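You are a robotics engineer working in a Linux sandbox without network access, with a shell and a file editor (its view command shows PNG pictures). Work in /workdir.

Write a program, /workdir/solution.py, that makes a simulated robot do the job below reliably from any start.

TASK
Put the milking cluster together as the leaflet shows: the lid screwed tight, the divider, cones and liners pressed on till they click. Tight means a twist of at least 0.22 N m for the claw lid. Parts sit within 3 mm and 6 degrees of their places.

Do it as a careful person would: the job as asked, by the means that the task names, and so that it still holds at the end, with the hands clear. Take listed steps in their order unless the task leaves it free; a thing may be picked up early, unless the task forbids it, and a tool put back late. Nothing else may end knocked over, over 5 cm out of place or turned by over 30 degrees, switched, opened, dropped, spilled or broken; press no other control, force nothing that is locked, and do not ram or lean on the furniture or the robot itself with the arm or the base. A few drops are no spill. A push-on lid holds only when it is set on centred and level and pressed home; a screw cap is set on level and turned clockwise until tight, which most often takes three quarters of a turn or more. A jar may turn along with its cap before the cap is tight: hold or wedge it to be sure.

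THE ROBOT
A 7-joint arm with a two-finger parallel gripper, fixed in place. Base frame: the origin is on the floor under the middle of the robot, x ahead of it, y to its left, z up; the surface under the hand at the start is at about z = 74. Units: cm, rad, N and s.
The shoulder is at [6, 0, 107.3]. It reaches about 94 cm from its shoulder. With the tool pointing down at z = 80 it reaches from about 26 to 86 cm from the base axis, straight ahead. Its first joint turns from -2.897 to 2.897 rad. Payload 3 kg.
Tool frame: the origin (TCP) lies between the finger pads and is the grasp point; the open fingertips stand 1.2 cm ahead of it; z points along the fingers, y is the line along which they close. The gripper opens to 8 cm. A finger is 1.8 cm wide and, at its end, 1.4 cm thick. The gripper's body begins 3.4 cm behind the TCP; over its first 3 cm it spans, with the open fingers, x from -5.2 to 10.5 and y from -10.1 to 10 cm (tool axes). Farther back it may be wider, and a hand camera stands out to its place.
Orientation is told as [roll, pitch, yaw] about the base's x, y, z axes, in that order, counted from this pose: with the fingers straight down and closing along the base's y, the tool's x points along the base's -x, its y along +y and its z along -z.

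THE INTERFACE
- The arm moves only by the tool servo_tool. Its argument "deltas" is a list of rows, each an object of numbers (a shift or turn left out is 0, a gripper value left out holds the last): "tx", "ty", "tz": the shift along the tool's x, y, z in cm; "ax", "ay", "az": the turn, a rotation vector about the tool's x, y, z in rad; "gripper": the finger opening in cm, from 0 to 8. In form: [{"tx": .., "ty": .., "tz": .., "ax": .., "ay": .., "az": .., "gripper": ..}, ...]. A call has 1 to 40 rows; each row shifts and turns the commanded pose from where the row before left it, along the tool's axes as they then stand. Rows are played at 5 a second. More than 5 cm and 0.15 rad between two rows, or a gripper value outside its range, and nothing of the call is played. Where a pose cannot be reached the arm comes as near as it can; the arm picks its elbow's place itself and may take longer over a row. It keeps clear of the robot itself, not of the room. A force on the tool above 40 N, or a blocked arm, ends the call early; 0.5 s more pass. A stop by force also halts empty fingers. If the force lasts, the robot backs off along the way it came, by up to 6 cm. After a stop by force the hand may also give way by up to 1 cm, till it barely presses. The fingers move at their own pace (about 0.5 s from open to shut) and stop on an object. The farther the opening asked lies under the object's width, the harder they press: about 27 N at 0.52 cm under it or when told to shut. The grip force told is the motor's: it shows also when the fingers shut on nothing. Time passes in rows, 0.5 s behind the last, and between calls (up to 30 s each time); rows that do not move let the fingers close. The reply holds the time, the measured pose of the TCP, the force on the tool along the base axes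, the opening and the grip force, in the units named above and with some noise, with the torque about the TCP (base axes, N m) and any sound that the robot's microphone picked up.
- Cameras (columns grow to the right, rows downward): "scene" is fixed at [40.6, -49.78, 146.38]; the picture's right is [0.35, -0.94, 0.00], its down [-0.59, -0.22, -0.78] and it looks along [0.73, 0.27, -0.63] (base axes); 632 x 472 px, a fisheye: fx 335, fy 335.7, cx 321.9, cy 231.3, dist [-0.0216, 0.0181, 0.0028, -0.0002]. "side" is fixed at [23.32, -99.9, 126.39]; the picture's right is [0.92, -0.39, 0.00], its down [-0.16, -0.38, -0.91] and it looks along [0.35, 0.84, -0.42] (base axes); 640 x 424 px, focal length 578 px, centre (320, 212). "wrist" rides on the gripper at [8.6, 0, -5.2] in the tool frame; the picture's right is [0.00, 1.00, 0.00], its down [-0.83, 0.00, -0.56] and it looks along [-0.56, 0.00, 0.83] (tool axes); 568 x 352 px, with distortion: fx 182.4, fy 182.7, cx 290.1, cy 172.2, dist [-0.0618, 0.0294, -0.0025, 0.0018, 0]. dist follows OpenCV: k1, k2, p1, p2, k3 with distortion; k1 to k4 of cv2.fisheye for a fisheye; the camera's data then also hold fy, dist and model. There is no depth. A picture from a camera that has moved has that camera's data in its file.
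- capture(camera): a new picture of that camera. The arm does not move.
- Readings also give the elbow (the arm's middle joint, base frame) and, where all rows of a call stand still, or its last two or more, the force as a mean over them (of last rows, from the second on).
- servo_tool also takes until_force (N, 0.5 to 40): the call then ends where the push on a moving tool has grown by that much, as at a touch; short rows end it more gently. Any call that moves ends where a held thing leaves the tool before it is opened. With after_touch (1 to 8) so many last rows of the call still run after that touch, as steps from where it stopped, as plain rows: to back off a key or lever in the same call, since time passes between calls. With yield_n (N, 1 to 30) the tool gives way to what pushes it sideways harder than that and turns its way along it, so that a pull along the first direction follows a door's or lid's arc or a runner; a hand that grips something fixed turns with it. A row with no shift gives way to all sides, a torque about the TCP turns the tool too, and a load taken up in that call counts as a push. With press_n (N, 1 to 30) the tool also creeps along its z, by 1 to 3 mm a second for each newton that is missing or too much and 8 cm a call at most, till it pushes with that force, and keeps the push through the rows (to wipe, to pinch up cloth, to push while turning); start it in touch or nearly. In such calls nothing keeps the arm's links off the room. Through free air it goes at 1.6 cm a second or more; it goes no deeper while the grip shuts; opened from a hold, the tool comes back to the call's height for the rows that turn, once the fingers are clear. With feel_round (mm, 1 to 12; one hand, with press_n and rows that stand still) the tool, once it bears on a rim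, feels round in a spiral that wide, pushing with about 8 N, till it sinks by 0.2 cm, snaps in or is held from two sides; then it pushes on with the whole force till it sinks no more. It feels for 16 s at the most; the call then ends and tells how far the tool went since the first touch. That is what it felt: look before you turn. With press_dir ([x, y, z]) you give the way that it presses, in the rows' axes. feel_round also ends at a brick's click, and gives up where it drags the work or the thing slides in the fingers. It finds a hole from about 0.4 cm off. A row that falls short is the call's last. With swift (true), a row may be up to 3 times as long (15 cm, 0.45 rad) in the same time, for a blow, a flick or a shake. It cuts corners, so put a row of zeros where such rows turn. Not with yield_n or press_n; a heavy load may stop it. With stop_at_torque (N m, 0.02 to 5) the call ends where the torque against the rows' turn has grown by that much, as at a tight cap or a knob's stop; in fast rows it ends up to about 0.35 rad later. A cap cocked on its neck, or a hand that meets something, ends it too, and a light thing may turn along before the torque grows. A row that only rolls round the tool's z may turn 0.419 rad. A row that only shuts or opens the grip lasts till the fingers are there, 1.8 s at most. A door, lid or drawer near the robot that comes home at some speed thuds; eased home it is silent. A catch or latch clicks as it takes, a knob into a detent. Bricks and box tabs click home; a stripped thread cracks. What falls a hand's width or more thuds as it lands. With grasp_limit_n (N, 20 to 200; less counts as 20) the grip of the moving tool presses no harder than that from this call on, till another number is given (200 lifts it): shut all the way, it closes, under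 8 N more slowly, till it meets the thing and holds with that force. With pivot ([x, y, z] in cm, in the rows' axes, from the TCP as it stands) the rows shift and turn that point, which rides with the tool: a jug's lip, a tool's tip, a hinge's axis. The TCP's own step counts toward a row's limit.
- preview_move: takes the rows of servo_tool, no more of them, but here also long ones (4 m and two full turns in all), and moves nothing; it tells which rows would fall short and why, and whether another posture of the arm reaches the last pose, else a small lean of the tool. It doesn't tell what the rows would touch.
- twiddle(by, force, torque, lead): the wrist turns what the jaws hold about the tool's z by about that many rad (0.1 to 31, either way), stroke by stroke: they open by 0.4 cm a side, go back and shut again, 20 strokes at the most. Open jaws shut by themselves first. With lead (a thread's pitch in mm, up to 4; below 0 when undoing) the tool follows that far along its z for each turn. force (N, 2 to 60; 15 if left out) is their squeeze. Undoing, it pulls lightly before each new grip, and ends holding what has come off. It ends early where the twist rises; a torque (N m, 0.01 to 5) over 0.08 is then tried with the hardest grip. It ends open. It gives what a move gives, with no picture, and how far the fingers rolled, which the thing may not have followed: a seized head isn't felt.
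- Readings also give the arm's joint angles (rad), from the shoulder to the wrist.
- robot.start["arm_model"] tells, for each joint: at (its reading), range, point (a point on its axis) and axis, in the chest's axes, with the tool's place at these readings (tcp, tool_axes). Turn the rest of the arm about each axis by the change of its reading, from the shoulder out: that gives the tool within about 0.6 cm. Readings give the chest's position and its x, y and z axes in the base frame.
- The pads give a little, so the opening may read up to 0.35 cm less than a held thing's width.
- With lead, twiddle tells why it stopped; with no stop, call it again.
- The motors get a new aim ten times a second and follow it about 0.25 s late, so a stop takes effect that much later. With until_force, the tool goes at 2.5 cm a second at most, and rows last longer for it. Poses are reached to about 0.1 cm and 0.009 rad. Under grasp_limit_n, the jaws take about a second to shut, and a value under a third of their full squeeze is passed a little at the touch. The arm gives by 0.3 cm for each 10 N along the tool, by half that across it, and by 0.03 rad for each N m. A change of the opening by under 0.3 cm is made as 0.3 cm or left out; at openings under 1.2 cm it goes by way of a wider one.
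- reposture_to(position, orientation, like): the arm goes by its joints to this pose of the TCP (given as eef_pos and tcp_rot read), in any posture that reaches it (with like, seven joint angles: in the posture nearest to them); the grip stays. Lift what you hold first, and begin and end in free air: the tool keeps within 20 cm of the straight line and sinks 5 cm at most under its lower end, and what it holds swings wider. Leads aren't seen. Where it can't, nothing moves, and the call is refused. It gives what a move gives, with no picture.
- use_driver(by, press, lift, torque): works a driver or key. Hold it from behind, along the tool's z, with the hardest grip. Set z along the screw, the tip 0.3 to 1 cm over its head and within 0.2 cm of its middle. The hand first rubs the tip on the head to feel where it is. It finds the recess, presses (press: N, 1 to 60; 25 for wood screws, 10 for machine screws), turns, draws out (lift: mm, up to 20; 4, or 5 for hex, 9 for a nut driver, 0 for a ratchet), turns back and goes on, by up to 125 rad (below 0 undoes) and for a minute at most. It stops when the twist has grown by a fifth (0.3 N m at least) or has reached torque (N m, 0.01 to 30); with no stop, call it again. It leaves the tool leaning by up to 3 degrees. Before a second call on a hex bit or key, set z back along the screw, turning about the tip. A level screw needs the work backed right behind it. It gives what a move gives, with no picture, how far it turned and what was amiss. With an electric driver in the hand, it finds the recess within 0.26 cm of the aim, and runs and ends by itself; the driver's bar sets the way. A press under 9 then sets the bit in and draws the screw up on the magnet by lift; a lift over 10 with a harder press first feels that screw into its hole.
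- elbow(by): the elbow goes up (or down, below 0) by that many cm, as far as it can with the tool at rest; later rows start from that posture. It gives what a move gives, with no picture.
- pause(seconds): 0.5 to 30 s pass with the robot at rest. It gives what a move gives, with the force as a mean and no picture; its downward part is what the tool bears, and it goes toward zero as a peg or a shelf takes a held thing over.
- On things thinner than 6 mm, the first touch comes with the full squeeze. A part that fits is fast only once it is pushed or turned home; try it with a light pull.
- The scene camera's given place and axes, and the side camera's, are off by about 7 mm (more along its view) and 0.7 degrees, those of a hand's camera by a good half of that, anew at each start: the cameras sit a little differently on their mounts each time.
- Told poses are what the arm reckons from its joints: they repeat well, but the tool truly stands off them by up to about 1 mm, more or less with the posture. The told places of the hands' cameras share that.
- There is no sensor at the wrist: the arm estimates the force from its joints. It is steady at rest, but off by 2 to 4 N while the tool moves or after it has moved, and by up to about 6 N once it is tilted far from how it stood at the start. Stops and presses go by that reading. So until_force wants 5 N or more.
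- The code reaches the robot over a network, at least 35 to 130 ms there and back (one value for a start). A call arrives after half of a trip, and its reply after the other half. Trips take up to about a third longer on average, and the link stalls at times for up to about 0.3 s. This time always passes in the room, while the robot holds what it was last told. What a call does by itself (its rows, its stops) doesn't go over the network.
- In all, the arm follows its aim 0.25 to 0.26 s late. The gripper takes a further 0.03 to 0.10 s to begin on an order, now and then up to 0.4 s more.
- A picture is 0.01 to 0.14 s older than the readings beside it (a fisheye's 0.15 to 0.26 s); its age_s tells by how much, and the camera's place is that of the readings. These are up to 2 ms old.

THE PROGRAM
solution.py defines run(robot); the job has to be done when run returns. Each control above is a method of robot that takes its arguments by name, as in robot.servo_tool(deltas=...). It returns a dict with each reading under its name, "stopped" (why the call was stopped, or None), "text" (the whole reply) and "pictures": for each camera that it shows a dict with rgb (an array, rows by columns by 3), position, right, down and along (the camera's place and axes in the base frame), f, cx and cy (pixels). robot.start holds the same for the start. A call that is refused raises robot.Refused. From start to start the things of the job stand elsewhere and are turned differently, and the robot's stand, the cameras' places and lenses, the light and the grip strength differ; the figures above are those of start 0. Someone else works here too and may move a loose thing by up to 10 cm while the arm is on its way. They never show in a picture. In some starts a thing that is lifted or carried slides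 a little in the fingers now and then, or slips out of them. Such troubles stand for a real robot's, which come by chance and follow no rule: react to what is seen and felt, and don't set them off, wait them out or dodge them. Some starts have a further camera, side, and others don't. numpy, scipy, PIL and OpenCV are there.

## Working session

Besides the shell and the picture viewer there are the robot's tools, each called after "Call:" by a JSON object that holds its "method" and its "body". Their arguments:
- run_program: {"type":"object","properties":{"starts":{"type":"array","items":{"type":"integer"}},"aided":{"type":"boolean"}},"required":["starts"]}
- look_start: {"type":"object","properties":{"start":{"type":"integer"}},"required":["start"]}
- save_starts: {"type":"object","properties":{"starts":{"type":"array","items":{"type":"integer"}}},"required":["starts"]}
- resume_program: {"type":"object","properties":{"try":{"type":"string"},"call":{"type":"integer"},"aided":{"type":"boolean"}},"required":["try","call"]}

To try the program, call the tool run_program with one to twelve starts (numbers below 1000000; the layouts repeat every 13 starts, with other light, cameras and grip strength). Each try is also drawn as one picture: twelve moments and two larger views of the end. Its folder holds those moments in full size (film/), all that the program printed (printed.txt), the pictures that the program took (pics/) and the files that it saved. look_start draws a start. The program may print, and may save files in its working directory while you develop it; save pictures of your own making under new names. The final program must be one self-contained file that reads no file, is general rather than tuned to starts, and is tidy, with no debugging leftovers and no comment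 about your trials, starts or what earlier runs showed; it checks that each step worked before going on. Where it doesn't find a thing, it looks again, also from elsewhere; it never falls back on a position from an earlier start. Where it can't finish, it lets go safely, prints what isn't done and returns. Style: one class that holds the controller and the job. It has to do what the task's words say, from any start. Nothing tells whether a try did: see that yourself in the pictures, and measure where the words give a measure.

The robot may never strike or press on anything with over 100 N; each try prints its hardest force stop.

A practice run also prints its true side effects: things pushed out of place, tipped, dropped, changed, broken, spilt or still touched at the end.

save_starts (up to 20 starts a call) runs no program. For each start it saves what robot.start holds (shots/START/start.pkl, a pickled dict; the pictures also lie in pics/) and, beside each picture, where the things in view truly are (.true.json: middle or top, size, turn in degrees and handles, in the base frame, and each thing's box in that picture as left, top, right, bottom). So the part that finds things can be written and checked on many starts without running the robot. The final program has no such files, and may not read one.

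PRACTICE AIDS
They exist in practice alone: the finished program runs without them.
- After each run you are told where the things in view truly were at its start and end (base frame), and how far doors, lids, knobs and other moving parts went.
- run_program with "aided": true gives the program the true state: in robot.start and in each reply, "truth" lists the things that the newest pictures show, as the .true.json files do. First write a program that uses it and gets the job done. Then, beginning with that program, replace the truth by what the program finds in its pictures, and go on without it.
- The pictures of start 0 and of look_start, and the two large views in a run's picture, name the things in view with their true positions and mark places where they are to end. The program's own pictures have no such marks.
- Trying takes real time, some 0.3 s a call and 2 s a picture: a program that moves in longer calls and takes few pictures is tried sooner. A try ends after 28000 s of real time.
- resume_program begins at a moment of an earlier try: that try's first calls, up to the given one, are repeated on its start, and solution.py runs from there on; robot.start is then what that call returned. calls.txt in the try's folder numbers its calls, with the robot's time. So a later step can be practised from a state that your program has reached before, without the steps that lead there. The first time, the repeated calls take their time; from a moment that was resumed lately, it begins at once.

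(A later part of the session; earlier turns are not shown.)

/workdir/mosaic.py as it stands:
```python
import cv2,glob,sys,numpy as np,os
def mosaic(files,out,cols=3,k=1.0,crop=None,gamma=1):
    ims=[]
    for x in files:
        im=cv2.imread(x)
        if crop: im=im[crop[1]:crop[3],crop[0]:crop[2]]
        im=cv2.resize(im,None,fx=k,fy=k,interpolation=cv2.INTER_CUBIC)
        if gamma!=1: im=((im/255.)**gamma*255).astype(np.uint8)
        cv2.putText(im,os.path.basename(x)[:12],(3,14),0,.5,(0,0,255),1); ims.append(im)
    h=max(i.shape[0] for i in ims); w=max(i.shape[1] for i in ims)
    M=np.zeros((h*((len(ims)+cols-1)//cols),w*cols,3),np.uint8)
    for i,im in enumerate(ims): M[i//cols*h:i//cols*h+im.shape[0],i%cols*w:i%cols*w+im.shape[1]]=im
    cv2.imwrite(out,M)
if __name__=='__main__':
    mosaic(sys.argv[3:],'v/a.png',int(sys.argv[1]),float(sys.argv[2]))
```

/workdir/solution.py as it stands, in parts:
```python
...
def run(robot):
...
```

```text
jump 5.8 [ 56.   0. 103.] [-0.03  0.03 -0.01] [ 0.   -0.09  0.    2.29 -0.    0.94  0.  ] [-0.02 -0.    0.02  0.    0.   -0.   -0.  ]
jump 7.4 [ 51.32  21.13 103.  ] [-0.02  0.05 -0.01] [ 0.44 -0.09  0.    2.29 -0.    0.94  0.  ] [-0.05 -0.    0.05  0.    0.   -0.   -0.  ]
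jump 9.7 [ 38.14  38.3  103.  ] [ 0.14 -0.04 -0.01] [ 0.87 -0.09  0.    2.29 -0.    0.94 -0.  ] [-0.09 -0.    0.08  0.    0.01 -0.   -0.01]
jump 12.7 [ 58.02  46.84 103.  ] [-0.02 -0.02  0.  ] [ 0.73  0.51  0.    1.46  0.    1.18 -0.  ] [-0.03  0.    0.04 -0.   -0.02  0.    0.01]
jump 14.9 [ 71.35  25.09 103.  ] [-0.    0.12 -0.01] [ 0.37  0.51  0.    1.46  0.    1.18 -0.  ] [ 0.  0. -0. -0.  0.  0.  0.]
jump 16.5 [ 76.   0. 103.] [-0.09  0.04  0.02] [0.   0.51 0.   1.46 0.   1.18 0.  ] [ 0.01 -0.   -0.01  0.    0.01  0.   -0.01]
jump 17.9 [ 71.35 -25.09 103.  ] [-0.05 -0.02  0.02] [-0.37  0.51  0.    1.46  0.    1.18  0.  ] [ 0.01  0.   -0.01 -0.    0.01  0.01 -0.01]
jump 20.2 [ 58.02 -46.84 103.  ] [0.1  0.06 0.09] [-0.73  0.51  0.    1.46  0.    1.18  0.  ] [ 0. -0. -0. -0.  0.  0. -0.]
jump 23.8 [66.  6. 96.] [ 0.01 -0.06 -0.06] [ 0.1   0.29  0.    1.99  0.    0.87 -1.47] [-0.01  0.    0.01 -0.   -0.01 -0.    0.01]
jump 26.9 [66.  0. 96.] [-0.01 -0.06 -0.04] [ 0.    0.28  0.    2.    0.    0.86 -3.14] [-0.05 -0.    0.06  0.01 -0.02 -0.01  0.01]
jump 33.9 [66. -6. 96.] [ 0.01 -0.04  0.02] [-0.1   0.29  0.    1.99  0.    0.87  1.47] [ 0.04 -0.   -0.04 -0.    0.02 -0.   -0.01]
jump 36.8 [64.  0. 96.] [-0.04 -0.07  0.  ] [0.   0.23 0.   2.08 0.   0.84 0.  ] [-0.02 -0.    0.02  0.   -0.01 -0.    0.  ]
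 t 36.8 p [63.96, -0.07, 96.0] r [0.002, -0.004, 0.0] F [-0.1, 0.2, -2.8] M [-0.04, 0.0, 0.09] g 8.0 0.0 stop None {}

start 6: the program ran to its end; ended at 37 s after 28 calls; force stops 0; side effects: none; picture: runs/004_start6/film.png
truly, at the start (base frame, cm): valve ball middle [81.2, 34.8, 75.8], turned 118.0 degrees; claw seal middle [78.0, 45.0, 75.8], turned -90.0 degrees; teat cup shell middle [60.4, -3.8, 79.9], turned -111.0 degrees; teat cup shell middle [65.1, -38.3, 79.9], turned -50.0 degrees; teat cup shell middle [45.0, 0.4, 79.9], turned -37.0 degrees; teat cup shell middle [52.6, -37.3, 79.9], turned -94.0 degrees; claw lid middle [63.5, 50.9, 76.0], turned 142.0 degrees; air divider middle [74.2, 28.9, 75.9], turned 65.0 degrees; amber sight cone middle [77.6, 16.5, 76.1], turned -155.0 degrees; teat cup liner middle [61.8, 9.3, 79.3], turned -6.0 degrees; amber sight cone middle [56.9, 19.1, 76.1], turned 173.0 degrees; teat cup liner middle [77.0, -1.3, 76.1], turned -53.0 degrees; amber sight cone middle [65.1, 21.3, 76.1], turned 37.0 degrees; teat cup liner middle [72.1, -24.7, 76.3], turned -32.0 degrees; amber sight cone middle [55.9, 27.4, 76.1], turned -162.0 degrees; teat cup liner middle [86.0, -36.5, 76.1], turned 74.0 degrees
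truly, at the end (base frame, cm): valve ball middle [81.2, 34.8, 75.8], turned 118.0 degrees; claw seal middle [78.0, 45.0, 75.8], turned -90.0 degrees; teat cup shell middle [60.4, -3.8, 79.9], turned -111.0 degrees; teat cup shell middle [65.1, -38.3, 79.9], turned -50.0 degrees; teat cup shell middle [45.0, 0.4, 79.9], turned -37.0 degrees; teat cup shell middle [52.6, -37.3, 79.9], turned -94.0 degrees; claw lid middle [63.5, 50.9, 76.0], turned 142.0 degrees; air divider middle [74.2, 28.9, 75.9], turned 65.0 degrees; amber sight cone middle [77.6, 16.5, 76.1], turned -155.0 degrees; teat cup liner middle [61.8, 9.3, 79.3], turned -6.0 degrees; amber sight cone middle [56.9, 19.1, 76.1], turned 173.0 degrees; teat cup liner middle [77.0, -1.3, 76.1], turned -53.0 degrees; amber sight cone middle [65.1, 21.3, 76.1], turned 37.0 degrees; teat cup liner middle [72.1, -24.7, 76.3], turned -32.0 degrees; amber sight cone middle [55.9, 27.4, 76.1], turned -162.0 degrees; teat cup liner middle [86.0, -36.5, 76.1], turned 74.0 degrees
jump 2.3 [ 38.14  38.3  103.  ] [ 0.02 -0.09  0.  ] [ 0.87 -0.09 -0.    2.29  0.    0.94 -0.  ] [-0.12 -0.    0.12  0.    0.01 -0.   -0.01]
jump 4.6 [ 51.32  21.13 103.  ] [-0.09  0.04 -0.04] [ 0.44 -0.09 -0.    2.29  0.    0.94 -0.  ] [ 0.08 -0.   -0.08  0.   -0.02  0.    0.02]
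jump 6.2 [ 56.   0. 103.] [-0.03  0.01  0.  ] [-0.   -0.09 -0.    2.29  0.    0.94 -0.  ] [ 0.05  0.   -0.05 -0.   -0.    0.01  0.01]
jump 8.5 [ 51.32 -21.13 103.  ] [-0.03  0.06  0.01] [-0.44 -0.09 -0.    2.29  0.    0.94 -0.  ] [ 0.06 -0.   -0.06  0.   -0.01 -0.    0.01]
jump 10.8 [ 38.14 -38.3  103.  ] [0.01 0.03 0.  ] [-0.87 -0.09 -0.    2.29  0.    0.94 -0.  ] [ 0.08 -0.   -0.08  0.   -0.01 -0.    0.01]
jump 13.8 [ 58.02 -46.84 103.  ] [ 0.04  0.02 -0.01] [-0.73  0.51  0.    1.46  0.    1.18 -0.  ] [ 0.02 -0.   -0.03  0.    0.02 -0.   -0.01]
jump 16.1 [ 71.35 -25.09 103.  ] [-0.01 -0.04 -0.01] [-0.37  0.51  0.    1.46  0.    1.17 -0.  ] [ 0. -0. -0.  0.  0. -0.  0.]
jump 17.6 [ 76.   0. 103.] [ 0.03 -0.    0.05] [-0.    0.51  0.    1.46  0.    1.17 -0.  ] [ 0. -0. -0.  0. -0. -0. -0.]
jump 19.0 [ 71.35  25.09 103.  ] [-0.    0.05  0.05] [ 0.37  0.51  0.    1.46  0.    1.17 -0.  ] [-0.01  0.    0.01 -0.01 -0.01  0.01  0.01]
jump 20.6 [ 58.02  46.84 103.  ] [-0.04  0.03  0.03] [ 0.73  0.51  0.    1.46  0.    1.17 -0.  ] [-0.01  0.    0.01 -0.01 -0.01  0.01  0.01]
jump 24.3 [66.  6. 96.] [-0.01  0.01  0.03] [ 0.1   0.29 -0.    1.99  0.    0.87 -1.47] [ 0.02 -0.   -0.02  0.    0.01  0.   -0.  ]
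jump 27.4 [66.  0. 96.] [-0.01  0.04  0.06] [-0.    0.28 -0.    2.    0.    0.86 -3.14] [-0.02 -0.    0.02 -0.   -0.01 -0.    0.01]
jump 34.5 [66. -6. 96.] [0.   0.08 0.03] [-0.1   0.29 -0.    1.99  0.    0.87  1.47] [ 0.06 -0.   -0.06 -0.    0.02  0.   -0.01]
jump 37.3 [64.  0. 96.] [-0.05  0.06  0.01] [-0.    0.23 -0.    2.08  0.    0.84 -0.  ] [-0.01 -0.    0.01  0.   -0.   -0.    0.  ]
 t 37.3 p [63.95, 0.06, 96.01] r [0.0, 0.0, -0.002] F [-0.6, -0.3, 0.6] M [-0.17, 0.13, -0.09] g 7.99 0.1 stop None {}

start 7: the program ran to its end; ended at 38 s after 28 calls; force stops 0; side effects: none; picture: runs/004_start7/film.png
truly, at the start (base frame, cm): valve ball middle [72.3, 51.1, 75.0], turned 48.0 degrees; claw seal middle [78.0, 40.0, 75.8], turned -90.0 degrees; teat cup shell middle [56.3, 0.1, 79.9], turned -15.0 degrees; teat cup shell middle [79.1, -6.6, 79.9], turned 115.0 degrees; teat cup shell middle [65.8, -8.9, 79.9], turned 160.0 degrees; teat cup shell middle [55.6, -47.3, 79.9], turned -86.0 degrees; claw lid middle [45.7, 9.5, 76.0], turned -91.0 degrees; air divider middle [80.1, 0.9, 75.1], turned 167.0 degrees; amber sight cone middle [79.8, 12.2, 76.1], turned 169.0 degrees; teat cup liner middle [85.2, -38.1, 76.1], turned 106.0 degrees; amber sight cone middle [55.1, 11.8, 76.1], turned -10.0 degrees; teat cup liner middle [56.6, -21.7, 76.1], turned -170.0 degrees; amber sight cone middle [56.7, 37.4, 76.1], turned 114.0 degrees; teat cup liner middle [54.2, -37.2, 76.1], turned -25.0 degrees; amber sight cone middle [61.3, 48.9, 76.1], turned 90.0 degrees; teat cup liner middle [69.7, -19.3, 76.4], turned -158.0 degrees
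truly, at the end (base frame, cm): valve ball middle [72.3, 51.1, 75.0], turned 48.0 degrees; claw seal middle [78.0, 40.0, 75.8], turned -90.0 degrees; teat cup shell middle [56.3, 0.1, 79.9], turned -15.0 degrees; teat cup shell middle [79.1, -6.6, 79.9], turned 115.0 degrees; teat cup shell middle [65.8, -8.9, 79.9], turned 160.0 degrees; teat cup shell middle [55.6, -47.3, 79.9], turned -86.0 degrees; claw lid middle [45.7, 9.5, 76.0], turned -91.0 degrees; air divider middle [80.1, 0.9, 75.1], turned 167.0 degrees; amber sight cone middle [79.8, 12.2, 76.1], turned 169.0 degrees; teat cup liner middle [85.2, -38.1, 76.1], turned 106.0 degrees; amber sight cone middle [55.1, 11.8, 76.1], turned -10.0 degrees; teat cup liner middle [56.6, -21.7, 76.1], turned -170.0 degrees; amber sight cone middle [56.7, 37.4, 76.1], turned 114.0 degrees; teat cup liner middle [54.2, -37.2, 76.1], turned -25.0 degrees; amber sight cone middle [61.3, 48.9, 76.1], turned 90.0 degrees; teat cup liner middle [69.7, -19.3, 76.4], turned -158.0 degrees
jump 2.2 [ 38.14  38.3  103.  ] [0.01 0.01 0.01] [ 0.87 -0.09  0.    2.29 -0.    0.94  0.  ] [-0.04  0.    0.04 -0.    0.    0.   -0.  ]
jump 3.7 [ 51.32  21.13 103.  ] [ 0.11 -0.18  0.02] [ 0.44 -0.09  0.    2.29 -0.    0.94 -0.  ] [ 0.02 -0.   -0.02 -0.   -0.    0.   -0.  ]
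jump 6.0 [ 56.   0. 103.] [ 0.01  0.11 -0.02] [-0.   -0.09  0.    2.29 -0.    0.94 -0.  ] [ 0.01 -0.   -0.01  0.   -0.   -0.    0.  ]
jump 7.5 [ 51.32 -21.13 103.  ] [-0.07  0.01 -0.03] [-0.44 -0.09  0.    2.29 -0.    0.94 -0.  ] [ 0.03 -0.   -0.03  0.   -0.   -0.    0.  ]
jump 9.8 [ 38.14 -38.3  103.  ] [ 0.07  0.06 -0.01] [-0.87 -0.09  0.    2.29 -0.    0.94  0.  ] [ 0.08 -0.   -0.08  0.   -0.01 -0.01  0.01]
jump 12.7 [ 58.02 -46.84 103.  ] [-0.05 -0.02 -0.01] [-0.73  0.51  0.    1.46  0.    1.18  0.  ] [ 0.02  0.   -0.03 -0.    0.01  0.   -0.01]
jump 14.3 [ 71.35 -25.09 103.  ] [0.04 0.08 0.04] [-0.37  0.51  0.    1.46  0.    1.18 -0.  ] [ 0.01  0.   -0.01 -0.01  0.    0.01  0.  ]
jump 16.5 [ 76.   0. 103.] [-0.04 -0.06  0.04] [-0.    0.51  0.    1.46  0.    1.18 -0.  ] [ 0.    0.   -0.   -0.    0.    0.01 -0.  ]
jump 18.7 [ 71.35  25.09 103.  ] [ 0.1  -0.12  0.04] [ 0.37  0.51  0.    1.46  0.    1.17 -0.  ] [-0.01  0.    0.01 -0.   -0.01  0.    0.01]
jump 20.9 [ 58.02  46.84 103.  ] [ 0.06 -0.11  0.02] [0.73 0.51 0.   1.46 0.   1.17 0.  ] [-0.02  0.    0.02 -0.   -0.01  0.    0.01]
jump 24.5 [66.  6. 96.] [0.02 0.   0.02] [ 0.1   0.29  0.    1.99  0.    0.87 -1.47] [ 0.01  0.   -0.01 -0.    0.   -0.   -0.  ]
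jump 27.6 [66.  0. 96.] [ 0.    0.05 -0.02] [ 0.    0.28  0.    2.    0.    0.86 -3.14] [-0.03 -0.    0.03  0.   -0.01 -0.    0.01]
jump 34.6 [66. -6. 96.] [-0.02  0.12 -0.01] [-0.1   0.29  0.    1.99  0.    0.87  1.47] [ 0.01 -0.   -0.01  0.    0.   -0.   -0.  ]
jump 37.4 [64.  0. 96.] [-0.01  0.06  0.01] [-0.    0.23  0.    2.08  0.    0.84 -0.  ] [-0.02 -0.    0.02  0.   -0.01 -0.01  0.01]
 t 37.4 p [63.99, 0.06, 96.01] r [0.002, -0.004, 0.0] F [1.3, -0.2, -1.6] M [-0.07, 0.03, -0.1] g 8.02 0.0 stop None {}

start 8: the program ran to its end; ended at 38 s after 28 calls; force stops 0; side effects: none; picture: runs/004_start8/film.png
truly, at the start (base frame, cm): valve ball middle [70.2, 29.1, 75.0], turned 52.0 degrees; claw seal middle [78.0, 50.0, 75.8], turned -90.0 degrees; teat cup shell middle [66.1, -34.6, 79.9], turned -132.0 degrees; teat cup shell middle [57.7, -3.3, 79.9], turned 81.0 degrees; teat cup shell middle [48.5, -11.3, 79.9], turned 69.0 degrees; teat cup shell middle [58.4, -16.0, 79.9], turned 9.0 degrees; claw lid middle [57.5, 23.1, 76.3], turned 139.0 degrees; air divider middle [60.7, 42.6, 75.1], turned -117.0 degrees; amber sight cone middle [47.5, 33.1, 76.1], turned -63.0 degrees; teat cup liner middle [73.7, 8.4, 77.3], turned -47.0 degrees; amber sight cone middle [81.0, 20.7, 76.1], turned -151.0 degrees; teat cup liner middle [88.1, -25.1, 76.1], turned -36.0 degrees; amber sight cone middle [66.2, 63.7, 76.1], turned 84.0 degrees; teat cup liner middle [77.2, 1.5, 76.1], turned -134.0 degrees; amber sight cone middle [47.8, 49.2, 76.1], turned 92.0 degrees; teat cup liner middle [50.9, -25.9, 76.1], turned 177.0 degrees
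truly, at the end (base frame, cm): valve ball middle [70.2, 29.1, 75.0], turned 52.0 degrees; claw seal middle [78.0, 50.0, 75.8], turned -90.0 degrees; teat cup shell middle [66.1, -34.6, 79.9], turned -132.0 degrees; teat cup shell middle [57.7, -3.3, 79.9], turned 81.0 degrees; teat cup shell middle [48.5, -11.3, 79.9], turned 69.0 degrees; teat cup shell middle [58.4, -16.0, 79.9], turned 9.0 degrees; claw lid middle [57.5, 23.1, 76.3], turned 139.0 degrees; air divider middle [60.7, 42.6, 75.1], turned -117.0 degrees; amber sight cone middle [47.5, 33.1, 76.1], turned -63.0 degrees; teat cup liner middle [73.7, 8.4, 77.3], turned -47.0 degrees; amber sight cone middle [81.0, 20.7, 76.1], turned -151.0 degrees; teat cup liner middle [88.1, -25.1, 76.1], turned -36.0 degrees; amber sight cone middle [66.2, 63.7, 76.1], turned 84.0 degrees; teat cup liner middle [77.2, 1.5, 76.1], turned -134.0 degrees; amber sight cone middle [47.8, 49.2, 76.1], turned 92.0 degrees; teat cup liner middle [50.9, -25.9, 76.1], turned 177.0 degrees
jump 2.7 [ 38.14  38.3  103.  ] [ 0.06 -0.08  0.01] [ 0.87 -0.09 -0.    2.29  0.    0.94  0.  ] [-0.04 -0.    0.04  0.    0.   -0.   -0.01]
jump 5.1 [ 51.32  21.13 103.  ] [-0.03  0.04  0.02] [ 0.44 -0.09 -0.    2.29  0.    0.94  0.  ] [ 0.   -0.    0.    0.   -0.01 -0.    0.  ]
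jump 6.8 [ 56.   0. 103.] [-0.04  0.   -0.03] [ 0.   -0.09 -0.    2.29  0.    0.94  0.  ] [ 0.04  0.   -0.04  0.   -0.   -0.    0.  ]
jump 8.4 [ 51.32 -21.13 103.  ] [-0.06 -0.03  0.02] [-0.44 -0.09 -0.    2.29  0.    0.94  0.  ] [ 0.07 -0.   -0.07  0.   -0.01 -0.    0.  ]
jump 10.8 [ 38.14 -38.3  103.  ] [0.   0.09 0.01] [-0.87 -0.09 -0.    2.29  0.    0.94  0.  ] [ 0.03 -0.   -0.03  0.   -0.   -0.    0.  ]
jump 13.8 [ 58.02 -46.84 103.  ] [-0.02  0.03 -0.02] [-0.73  0.51 -0.    1.46  0.    1.17  0.  ] [-0.01  0.    0.01 -0.   -0.01  0.    0.01]
jump 15.6 [ 71.35 -25.09 103.  ] [ 0.01  0.05 -0.01] [-0.37  0.51 -0.    1.46  0.    1.18  0.  ] [ 0.01  0.   -0.01 -0.    0.    0.    0.  ]
jump 17.9 [ 76.   0. 103.] [ 0.01 -0.11 -0.01] [ 0.    0.51 -0.    1.46  0.    1.18  0.  ] [-0. -0.  0. -0. -0. -0.  0.]
jump 19.6 [ 71.35  25.09 103.  ] [-0.01  0.03 -0.03] [ 0.37  0.51 -0.    1.46  0.    1.18  0.  ] [-0.01  0.    0.02 -0.   -0.01  0.    0.  ]
jump 21.3 [ 58.02  46.84 103.  ] [-0.06 -0.01 -0.04] [ 0.73  0.51 -0.    1.46  0.    1.18  0.  ] [-0.02 -0.    0.02  0.   -0.01  0.    0.01]
jump 25.0 [66.  6. 96.] [ 0.    0.09 -0.02] [ 0.1   0.29 -0.    1.99  0.    0.87 -1.47] [ 0.02 -0.   -0.01  0.    0.   -0.01 -0.  ]
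jump 28.2 [66.  0. 96.] [-0.05  0.04  0.02] [ 0.    0.28 -0.    2.    0.    0.86 -3.14] [-0.04 -0.    0.04  0.   -0.01 -0.    0.01]
jump 35.3 [66. -6. 96.] [ 0.01  0.04 -0.01] [-0.1   0.29 -0.    1.99  0.    0.87  1.47] [ 0.02  0.   -0.03  0.    0.01 -0.   -0.01]
jump 38.3 [64.  0. 96.] [0.   0.04 0.  ] [ 0.    0.23 -0.    2.08  0.    0.84  0.  ] [-0.01  0.    0.02 -0.   -0.    0.    0.  ]
 t 38.3 p [64.0, 0.04, 96.0] r [0.0, 0.002, 0.0] F [-0.1, -0.8, 0.4] M [-0.03, -0.02, 0.1] g 8.01 0.1 stop None {}

start 9: the program ran to its end; ended at 37 s after 28 calls; force stops 0; side effects: none; picture: runs/004_start9/film.png
truly, at the start (base frame, cm): valve ball middle [76.4, 29.1, 75.8], turned 89.0 degrees; claw seal middle [78.0, 45.0, 75.8], turned -90.0 degrees; teat cup shell middle [55.0, -8.0, 79.9], turned 104.0 degrees; teat cup shell middle [49.5, 2.7, 79.9], turned -112.0 degrees; teat cup shell middle [83.3, -36.1, 79.9], turned -91.0 degrees; teat cup shell middle [73.2, -46.3, 79.9], turned -109.0 degrees; claw lid middle [48.5, 50.9, 76.0], turned 2.0 degrees; air divider middle [87.8, 34.4, 75.1], turned -28.0 degrees; amber sight cone middle [59.3, 54.9, 76.1], turned -118.0 degrees; teat cup liner middle [80.0, 5.4, 76.1], turned -24.0 degrees; amber sight cone middle [80.8, 17.3, 76.1], turned 69.0 degrees; teat cup liner middle [65.3, 16.5, 76.4], turned 151.0 degrees; amber sight cone middle [57.1, 45.4, 76.1], turned -66.0 degrees; teat cup liner middle [59.0, -28.6, 76.1], turned 134.0 degrees; amber sight cone middle [67.5, 46.4, 76.1], turned -35.0 degrees; teat cup liner middle [51.6, -23.3, 76.1], turned 157.0 degrees
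truly, at the end (base frame, cm): valve ball middle [76.4, 29.1, 75.8], turned 89.0 degrees; claw seal middle [78.0, 45.0, 75.8], turned -90.0 degrees; teat cup shell middle [55.0, -8.0, 79.9], turned 104.0 degrees; teat cup shell middle [49.5, 2.7, 79.9], turned -112.0 degrees; teat cup shell middle [83.3, -36.1, 79.9], turned -91.0 degrees; teat cup shell middle [73.2, -46.3, 79.9], turned -109.0 degrees; claw lid middle [48.5, 50.9, 76.0], turned 2.0 degrees; air divider middle [87.8, 34.4, 75.1], turned -28.0 degrees; amber sight cone middle [59.3, 54.9, 76.1], turned -118.0 degrees; teat cup liner middle [80.0, 5.4, 76.1], turned -24.0 degrees; amber sight cone middle [80.8, 17.3, 76.1], turned 69.0 degrees; teat cup liner middle [65.3, 16.5, 76.4], turned 151.0 degrees; amber sight cone middle [57.1, 45.4, 76.1], turned -66.0 degrees; teat cup liner middle [59.0, -28.6, 76.1], turned 134.0 degrees; amber sight cone middle [67.5, 46.4, 76.1], turned -35.0 degrees; teat cup liner middle [51.6, -23.3, 76.1], turned 157.0 degrees
jump 1.7 [ 38.14  38.3  103.  ] [ 0.02  0.03 -0.04] [ 0.87 -0.09 -0.    2.29  0.    0.94 -0.  ] [-0.07  0.    0.07 -0.    0.    0.   -0.  ]
jump 4.0 [ 51.32  21.13 103.  ] [-0.09  0.01 -0.01] [ 0.44 -0.09 -0.    2.29  0.    0.94 -0.  ] [-0.   -0.    0.01  0.01 -0.   -0.01  0.  ]
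jump 6.4 [ 56.   0. 103.] [-0.03  0.11  0.03] [-0.   -0.09 -0.    2.29  0.    0.94 -0.  ] [ 0.06  0.   -0.06 -0.   -0.01  0.    0.01]
jump 8.1 [ 51.32 -21.13 103.  ] [-0.01  0.03  0.03] [-0.44 -0.09 -0.    2.29  0.    0.94 -0.  ] [ 0.04 -0.   -0.04  0.   -0.01 -0.    0.  ]
jump 9.8 [ 38.14 -38.3  103.  ] [-0.07  0.07  0.01] [-0.87 -0.09 -0.    2.29  0.    0.94  0.  ] [ 0.04 -0.   -0.04  0.   -0.01 -0.    0.  ]
jump 12.9 [ 58.02 -46.84 103.  ] [-0.02  0.03  0.03] [-0.73  0.51  0.    1.46 -0.    1.18  0.  ] [-0. -0.  0. -0. -0.  0.  0.]
jump 15.2 [ 71.35 -25.09 103.  ] [-0.04 -0.02 -0.02] [-0.37  0.51  0.    1.46 -0.    1.18 -0.  ] [ 0. -0. -0.  0.  0.  0. -0.]
jump 16.7 [ 76.   0. 103.] [0.01 0.05 0.01] [-0.    0.51  0.    1.46 -0.    1.18 -0.  ] [-0.  0.  0. -0. -0.  0.  0.]
jump 18.2 [ 71.35  25.09 103.  ] [-0.06  0.01 -0.05] [ 0.37  0.51  0.    1.46 -0.    1.17 -0.  ] [-0.01 -0.    0.01  0.01 -0.   -0.01  0.01]
jump 19.7 [ 58.02  46.84 103.  ] [-0.13  0.1   0.05] [ 0.73  0.51  0.    1.46 -0.    1.17 -0.  ] [-0.02 -0.    0.03 -0.   -0.02  0.01  0.01]
jump 23.4 [66.  6. 96.] [-0.01  0.05  0.02] [ 0.1   0.29 -0.    1.99  0.    0.87 -1.47] [ 0.01 -0.   -0.01 -0.    0.    0.    0.  ]
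jump 26.6 [66.  0. 96.] [ 0.    0.1  -0.05] [-0.    0.28 -0.    2.    0.    0.86 -3.14] [-0.03 -0.    0.03  0.   -0.01 -0.    0.01]
jump 33.7 [66. -6. 96.] [-0.01  0.01  0.01] [-0.1   0.29 -0.    1.99  0.    0.87  1.47] [ 0.01 -0.   -0.01  0.    0.   -0.   -0.  ]
jump 36.6 [64.  0. 96.] [0.07 0.07 0.02] [-0.    0.23 -0.    2.08  0.    0.84 -0.  ] [-0.02  0.    0.02  0.   -0.01 -0.    0.01]
 t 36.6 p [64.07, 0.07, 96.02] r [0.0, -0.002, -0.002] F [-0.9, -1.5, 0.6] M [0.14, -0.11, 0.0] g 7.99 0.0 stop None {}

start 10: the program ran to its end; ended at 37 s after 28 calls; force stops 0; side effects: none; picture: runs/004_start10/film.png
truly, at the start (base frame, cm): valve ball middle [60.8, 46.4, 75.0], turned 60.0 degrees; claw seal middle [77.7, 45.3, 75.8], turned -87.0 degrees; teat cup shell middle [66.7, -25.0, 79.9], turned -74.0 degrees; teat cup shell middle [55.8, 2.5, 79.9], turned -68.0 degrees; teat cup shell middle [62.8, -35.1, 79.9], turned -43.0 degrees; teat cup shell middle [82.3, -45.9, 79.9], turned 9.0 degrees; claw lid middle [67.6, 15.7, 76.5], turned -172.0 degrees; air divider middle [80.4, 4.1, 75.1], turned 41.0 degrees; amber sight cone middle [51.7, 26.9, 76.1], turned -90.0 degrees; teat cup liner middle [62.1, -10.7, 76.1], turned -162.0 degrees; amber sight cone middle [44.8, 43.7, 76.1], turned -32.0 degrees; teat cup liner middle [65.6, -43.8, 76.1], turned 46.0 degrees; amber sight cone middle [66.1, 53.9, 76.1], turned -52.0 degrees; teat cup liner middle [54.0, -38.6, 76.1], turned -108.0 degrees; amber sight cone middle [63.5, 40.0, 76.1], turned -83.0 degrees; teat cup liner middle [55.8, -26.7, 76.1], turned 167.0 degrees
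truly, at the end (base frame, cm): valve ball middle [60.8, 46.4, 75.0], turned 60.0 degrees; claw seal middle [77.7, 45.3, 75.8], turned -87.0 degrees; teat cup shell middle [66.7, -25.0, 79.9], turned -74.0 degrees; teat cup shell middle [55.8, 2.5, 79.9], turned -68.0 degrees; teat cup shell middle [62.8, -35.1, 79.9], turned -43.0 degrees; teat cup shell middle [82.3, -45.9, 79.9], turned 9.0 degrees; claw lid middle [67.6, 15.7, 76.5], turned -172.0 degrees; air divider middle [80.4, 4.1, 75.1], turned 41.0 degrees; amber sight cone middle [51.7, 26.9, 76.1], turned -90.0 degrees; teat cup liner middle [62.1, -10.7, 76.1], turned -162.0 degrees; amber sight cone middle [44.8, 43.7, 76.1], turned -32.0 degrees; teat cup liner middle [65.6, -43.8, 76.1], turned 46.0 degrees; amber sight cone middle [66.1, 53.9, 76.1], turned -52.0 degrees; teat cup liner middle [54.0, -38.6, 76.1], turned -108.0 degrees; amber sight cone middle [63.5, 40.0, 76.1], turned -83.0 degrees; teat cup liner middle [55.8, -26.7, 76.1], turned 167.0 degrees
jump 2.9 [ 38.14 -38.3  103.  ] [ 0.01 -0.01  0.03] [-0.87 -0.09 -0.    2.29 -0.    0.94  0.  ] [ 0.07 -0.   -0.07 -0.   -0.01 -0.    0.01]
jump 4.5 [ 51.32 -21.13 103.  ] [ 0.02  0.06 -0.04] [-0.44 -0.09 -0.    2.29 -0.    0.94  0.  ] [-0.01  0.    0.01  0.    0.   -0.   -0.  ]
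jump 6.8 [ 56.   0. 103.] [ 0.02 -0.08 -0.01] [-0.   -0.09 -0.    2.29 -0.    0.94 -0.  ] [-0.03 -0.    0.02  0.    0.   -0.01 -0.  ]
jump 8.3 [ 51.32  21.13 103.  ] [-0.08 -0.04 -0.02] [ 0.44 -0.09 -0.    2.29 -0.    0.94 -0.  ] [-0.03 -0.    0.03  0.01  0.   -0.01 -0.  ]
jump 10.6 [ 38.14  38.3  103.  ] [ 0.04 -0.02 -0.05] [ 0.87 -0.09 -0.    2.29 -0.    0.94 -0.  ] [-0.04  0.    0.04 -0.    0.01  0.   -0.  ]
jump 12.9 [ 58.02  46.84 103.  ] [-0.   -0.05  0.01] [ 0.73  0.51 -0.    1.46 -0.    1.18 -0.  ] [ 0.01 -0.   -0.01 -0.    0.01  0.   -0.  ]
jump 15.1 [ 71.35  25.09 103.  ] [-0.05  0.15  0.  ] [ 0.37  0.51 -0.    1.46 -0.    1.18 -0.  ] [-0.    0.    0.01 -0.   -0.    0.    0.  ]
jump 16.4 [ 76.   0. 103.] [-0.01  0.02 -0.01] [-0.    0.51 -0.    1.46 -0.    1.18 -0.  ] [ 0.    0.   -0.   -0.    0.01  0.   -0.01]
jump 18.6 [ 71.35 -25.09 103.  ] [0.06 0.19 0.01] [-0.37  0.51 -0.    1.46 -0.    1.18  0.  ] [ 0.01 -0.   -0.01  0.01  0.01 -0.01  0.  ]
jump 20.0 [ 58.02 -46.84 103.  ] [ 0.03  0.11 -0.01] [-0.73  0.51 -0.    1.46 -0.    1.18  0.  ] [ 0.   -0.    0.    0.01  0.   -0.    0.01]
jump 23.7 [66.  6. 96.] [-0.01  0.04 -0.04] [ 0.1   0.29 -0.    1.99 -0.    0.87 -1.47] [-0.01 -0.    0.01  0.   -0.01 -0.    0.  ]
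jump 26.8 [66.  0. 96.] [-0.02  0.01  0.04] [-0.    0.28 -0.    2.   -0.    0.86 -3.14] [-0.05 -0.    0.05  0.   -0.02  0.    0.01]
jump 33.7 [66. -6. 96.] [-0.01  0.01  0.  ] [-0.1   0.29 -0.    1.99 -0.    0.87  1.47] [ 0.01 -0.   -0.01  0.    0.01 -0.   -0.01]
jump 36.5 [64.  0. 96.] [-0.01 -0.04 -0.02] [-0.    0.23 -0.    2.08 -0.    0.84 -0.  ] [-0.03 -0.    0.04  0.   -0.01 -0.    0.01]
 t 36.5 p [63.99, -0.04, 95.98] r [0.0, -0.002, -0.002] F [-0.9, 0.2, -0.6] M [-0.06, -0.14, 0.29] g 8.01 0.1 stop None {}

start 11: the program ran to its end; ended at 34 s after 28 calls; force stops 0; side effects: none; picture: runs/004_start11/film.png
truly, at the start (base frame, cm): valve ball middle [84.0, 38.1, 75.0], turned -167.0 degrees; claw seal middle [73.7, 30.0, 75.8], turned -90.0 degrees; teat cup shell middle [56.8, -14.2, 79.9], turned 116.0 degrees; teat cup shell middle [57.6, -37.0, 79.9], turned -53.0 degrees; teat cup shell middle [71.5, -62.9, 79.9], turned 177.0 degrees; teat cup shell middle [63.1, -49.9, 79.9], turned -170.0 degrees; claw lid middle [66.7, 12.2, 76.5], turned 51.0 degrees; air divider middle [57.8, 35.0, 75.1], turned -79.0 degrees; amber sight cone middle [81.4, 1.9, 76.1], turned -152.0 degrees; teat cup liner middle [75.2, -7.1, 76.6], turned 37.0 degrees; amber sight cone middle [70.6, 39.3, 76.1], turned -124.0 degrees; teat cup liner middle [53.0, -48.5, 76.1], turned 98.0 degrees; amber sight cone middle [58.9, 14.2, 76.1], turned -178.0 degrees; teat cup liner middle [76.1, -16.7, 76.3], turned -18.0 degrees; amber sight cone middle [56.9, -3.1, 76.1], turned 75.0 degrees; teat cup liner middle [70.3, -34.1, 76.3], turned 103.0 degrees
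truly, at the end (base frame, cm): valve ball middle [84.0, 38.1, 75.0], turned -167.0 degrees; claw seal middle [73.7, 30.0, 75.8], turned -90.0 degrees; teat cup shell middle [56.8, -14.2, 79.9], turned 116.0 degrees; teat cup shell middle [57.6, -37.0, 79.9], turned -53.0 degrees; teat cup shell middle [71.5, -62.9, 79.9], turned 177.0 degrees; teat cup shell middle [63.1, -49.9, 79.9], turned -170.0 degrees; claw lid middle [66.7, 12.2, 76.5], turned 51.0 degrees; air divider middle [57.8, 35.0, 75.1], turned -79.0 degrees; amber sight cone middle [81.4, 1.9, 76.1], turned -152.0 degrees; teat cup liner middle [75.2, -7.1, 76.6], turned 37.0 degrees; amber sight cone middle [70.6, 39.3, 76.1], turned -124.0 degrees; teat cup liner middle [53.0, -48.5, 76.1], turned 98.0 degrees; amber sight cone middle [58.9, 14.2, 76.1], turned -178.0 degrees; teat cup liner middle [76.1, -16.7, 76.3], turned -18.0 degrees; amber sight cone middle [56.9, -3.1, 76.1], turned 75.0 degrees; teat cup liner middle [70.3, -34.1, 76.3], turned 103.0 degrees
jump 1.8 [ 38.14  38.3  103.  ] [-0.01  0.06 -0.01] [ 0.87 -0.09 -0.    2.29 -0.    0.94  0.  ] [-0.04  0.    0.04 -0.    0.01 -0.   -0.01]
jump 3.4 [ 51.32  21.13 103.  ] [ 0.   -0.03  0.04] [ 0.44 -0.09 -0.    2.29 -0.    0.94  0.  ] [ 0.01 -0.   -0.    0.    0.   -0.    0.  ]
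jump 5.0 [ 56.   0. 103.] [-0.04 -0.04  0.  ] [ 0.   -0.09 -0.    2.29 -0.    0.94  0.  ] [ 0.03  0.   -0.03 -0.   -0.    0.    0.  ]
jump 6.7 [ 51.32 -21.13 103.  ] [ 0.   -0.05 -0.01] [-0.44 -0.09 -0.    2.29 -0.    0.94  0.  ] [ 0.04  0.   -0.03 -0.01 -0.    0.   -0.  ]
jump 8.3 [ 38.14 -38.3  103.  ] [-0.03 -0.03  0.02] [-0.87 -0.09 -0.    2.29 -0.    0.94  0.  ] [ 0.07 -0.   -0.07  0.   -0.01 -0.    0.01]
jump 10.4 [ 58.02 -46.84 103.  ] [ 0.01  0.06 -0.01] [-0.73  0.51  0.    1.46 -0.    1.17  0.  ] [ 0.02  0.   -0.02 -0.    0.01  0.01 -0.  ]
jump 12.0 [ 71.35 -25.09 103.  ] [0.11 0.09 0.02] [-0.37  0.51  0.    1.46 -0.    1.17  0.  ] [ 0.01  0.   -0.01 -0.01  0.    0.01 -0.  ]
jump 13.4 [ 76.   0. 103.] [ 0.01  0.1  -0.05] [ 0.    0.51  0.    1.46 -0.    1.18  0.  ] [ 0. -0. -0.  0.  0. -0.  0.]
jump 15.5 [ 71.35  25.09 103.  ] [ 0.1  -0.1   0.01] [ 0.37  0.51  0.    1.46 -0.    1.18  0.  ] [-0.02  0.    0.02 -0.   -0.01  0.    0.  ]
jump 17.0 [ 58.02  46.84 103.  ] [-0.02 -0.04 -0.04] [ 0.73  0.51  0.    1.46 -0.    1.18  0.  ] [-0.02 -0.    0.02  0.   -0.02 -0.    0.01]
jump 20.5 [66.  6. 96.] [0.04 0.   0.02] [ 0.1   0.29 -0.    1.99 -0.    0.87 -1.47] [ 0.01 -0.   -0.01  0.    0.01 -0.   -0.  ]
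jump 23.6 [66.  0. 96.] [-0.02 -0.   -0.02] [ 0.    0.28 -0.    2.   -0.    0.86 -3.14] [-0.03 -0.    0.03  0.   -0.01 -0.    0.  ]
jump 30.5 [66. -6. 96.] [-0.01  0.07 -0.01] [-0.1   0.29 -0.    1.99 -0.    0.87  1.47] [ 0.06 -0.   -0.06  0.    0.02 -0.   -0.01]
jump 33.5 [64.  0. 96.] [ 0.02  0.05 -0.01] [ 0.    0.23 -0.    2.08 -0.    0.84  0.  ] [-0.03  0.    0.03  0.   -0.01 -0.    0.  ]
 t 33.5 p [64.02, 0.05, 95.99] r [0.002, 0.0, 0.002] F [-0.5, -0.2, 0.2] M [0.18, -0.26, -0.17] g 7.99 0.0 stop None {}
```

```bash
cd /workdir
ls runs/004_start0/pics | head -30 | tr '\n' ' '; python3 -c "
from mosaic import *
f=sorted(glob.glob('runs/004_start8/pics/*wrist.png'))[1:]
mosaic(f[:10]+f[12:],'v/a.png',3,1.0)
"; ls -l --time-style=full-iso runs/004_start*/calls.txt | awk '{print $7}' | tr '\n' ' '
```

```text
000_scene.json 000_scene.png 000_side.json 000_side.png 000_wrist.json 000_wrist.png 002_wrist.json 002_wrist.png 004_wrist.json 004_wrist.png 007_wrist.json 007_wrist.png 009_wrist.json 009_wrist.png 011_wrist.json 011_wrist.png 014_wrist.json 014_wrist.png 016_wrist.json 016_wrist.png 018_wrist.json 018_wrist.png 021_wrist.json 021_wrist.png 023_wrist.json 023_wrist.png 025_wrist.json 025_wrist.png 028_wrist.json 028_wrist.png 00:00:00.000000000 00:00:00.000000000 00:00:00.000000000 00:00:00.000000000 00:00:00.000000000 00:00:00.000000000 00:00:00.000000000 00:00:00.000000000 00:00:00.000000000 00:00:00.000000000 00:00:00.000000000 00:00:00.000000000 
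```

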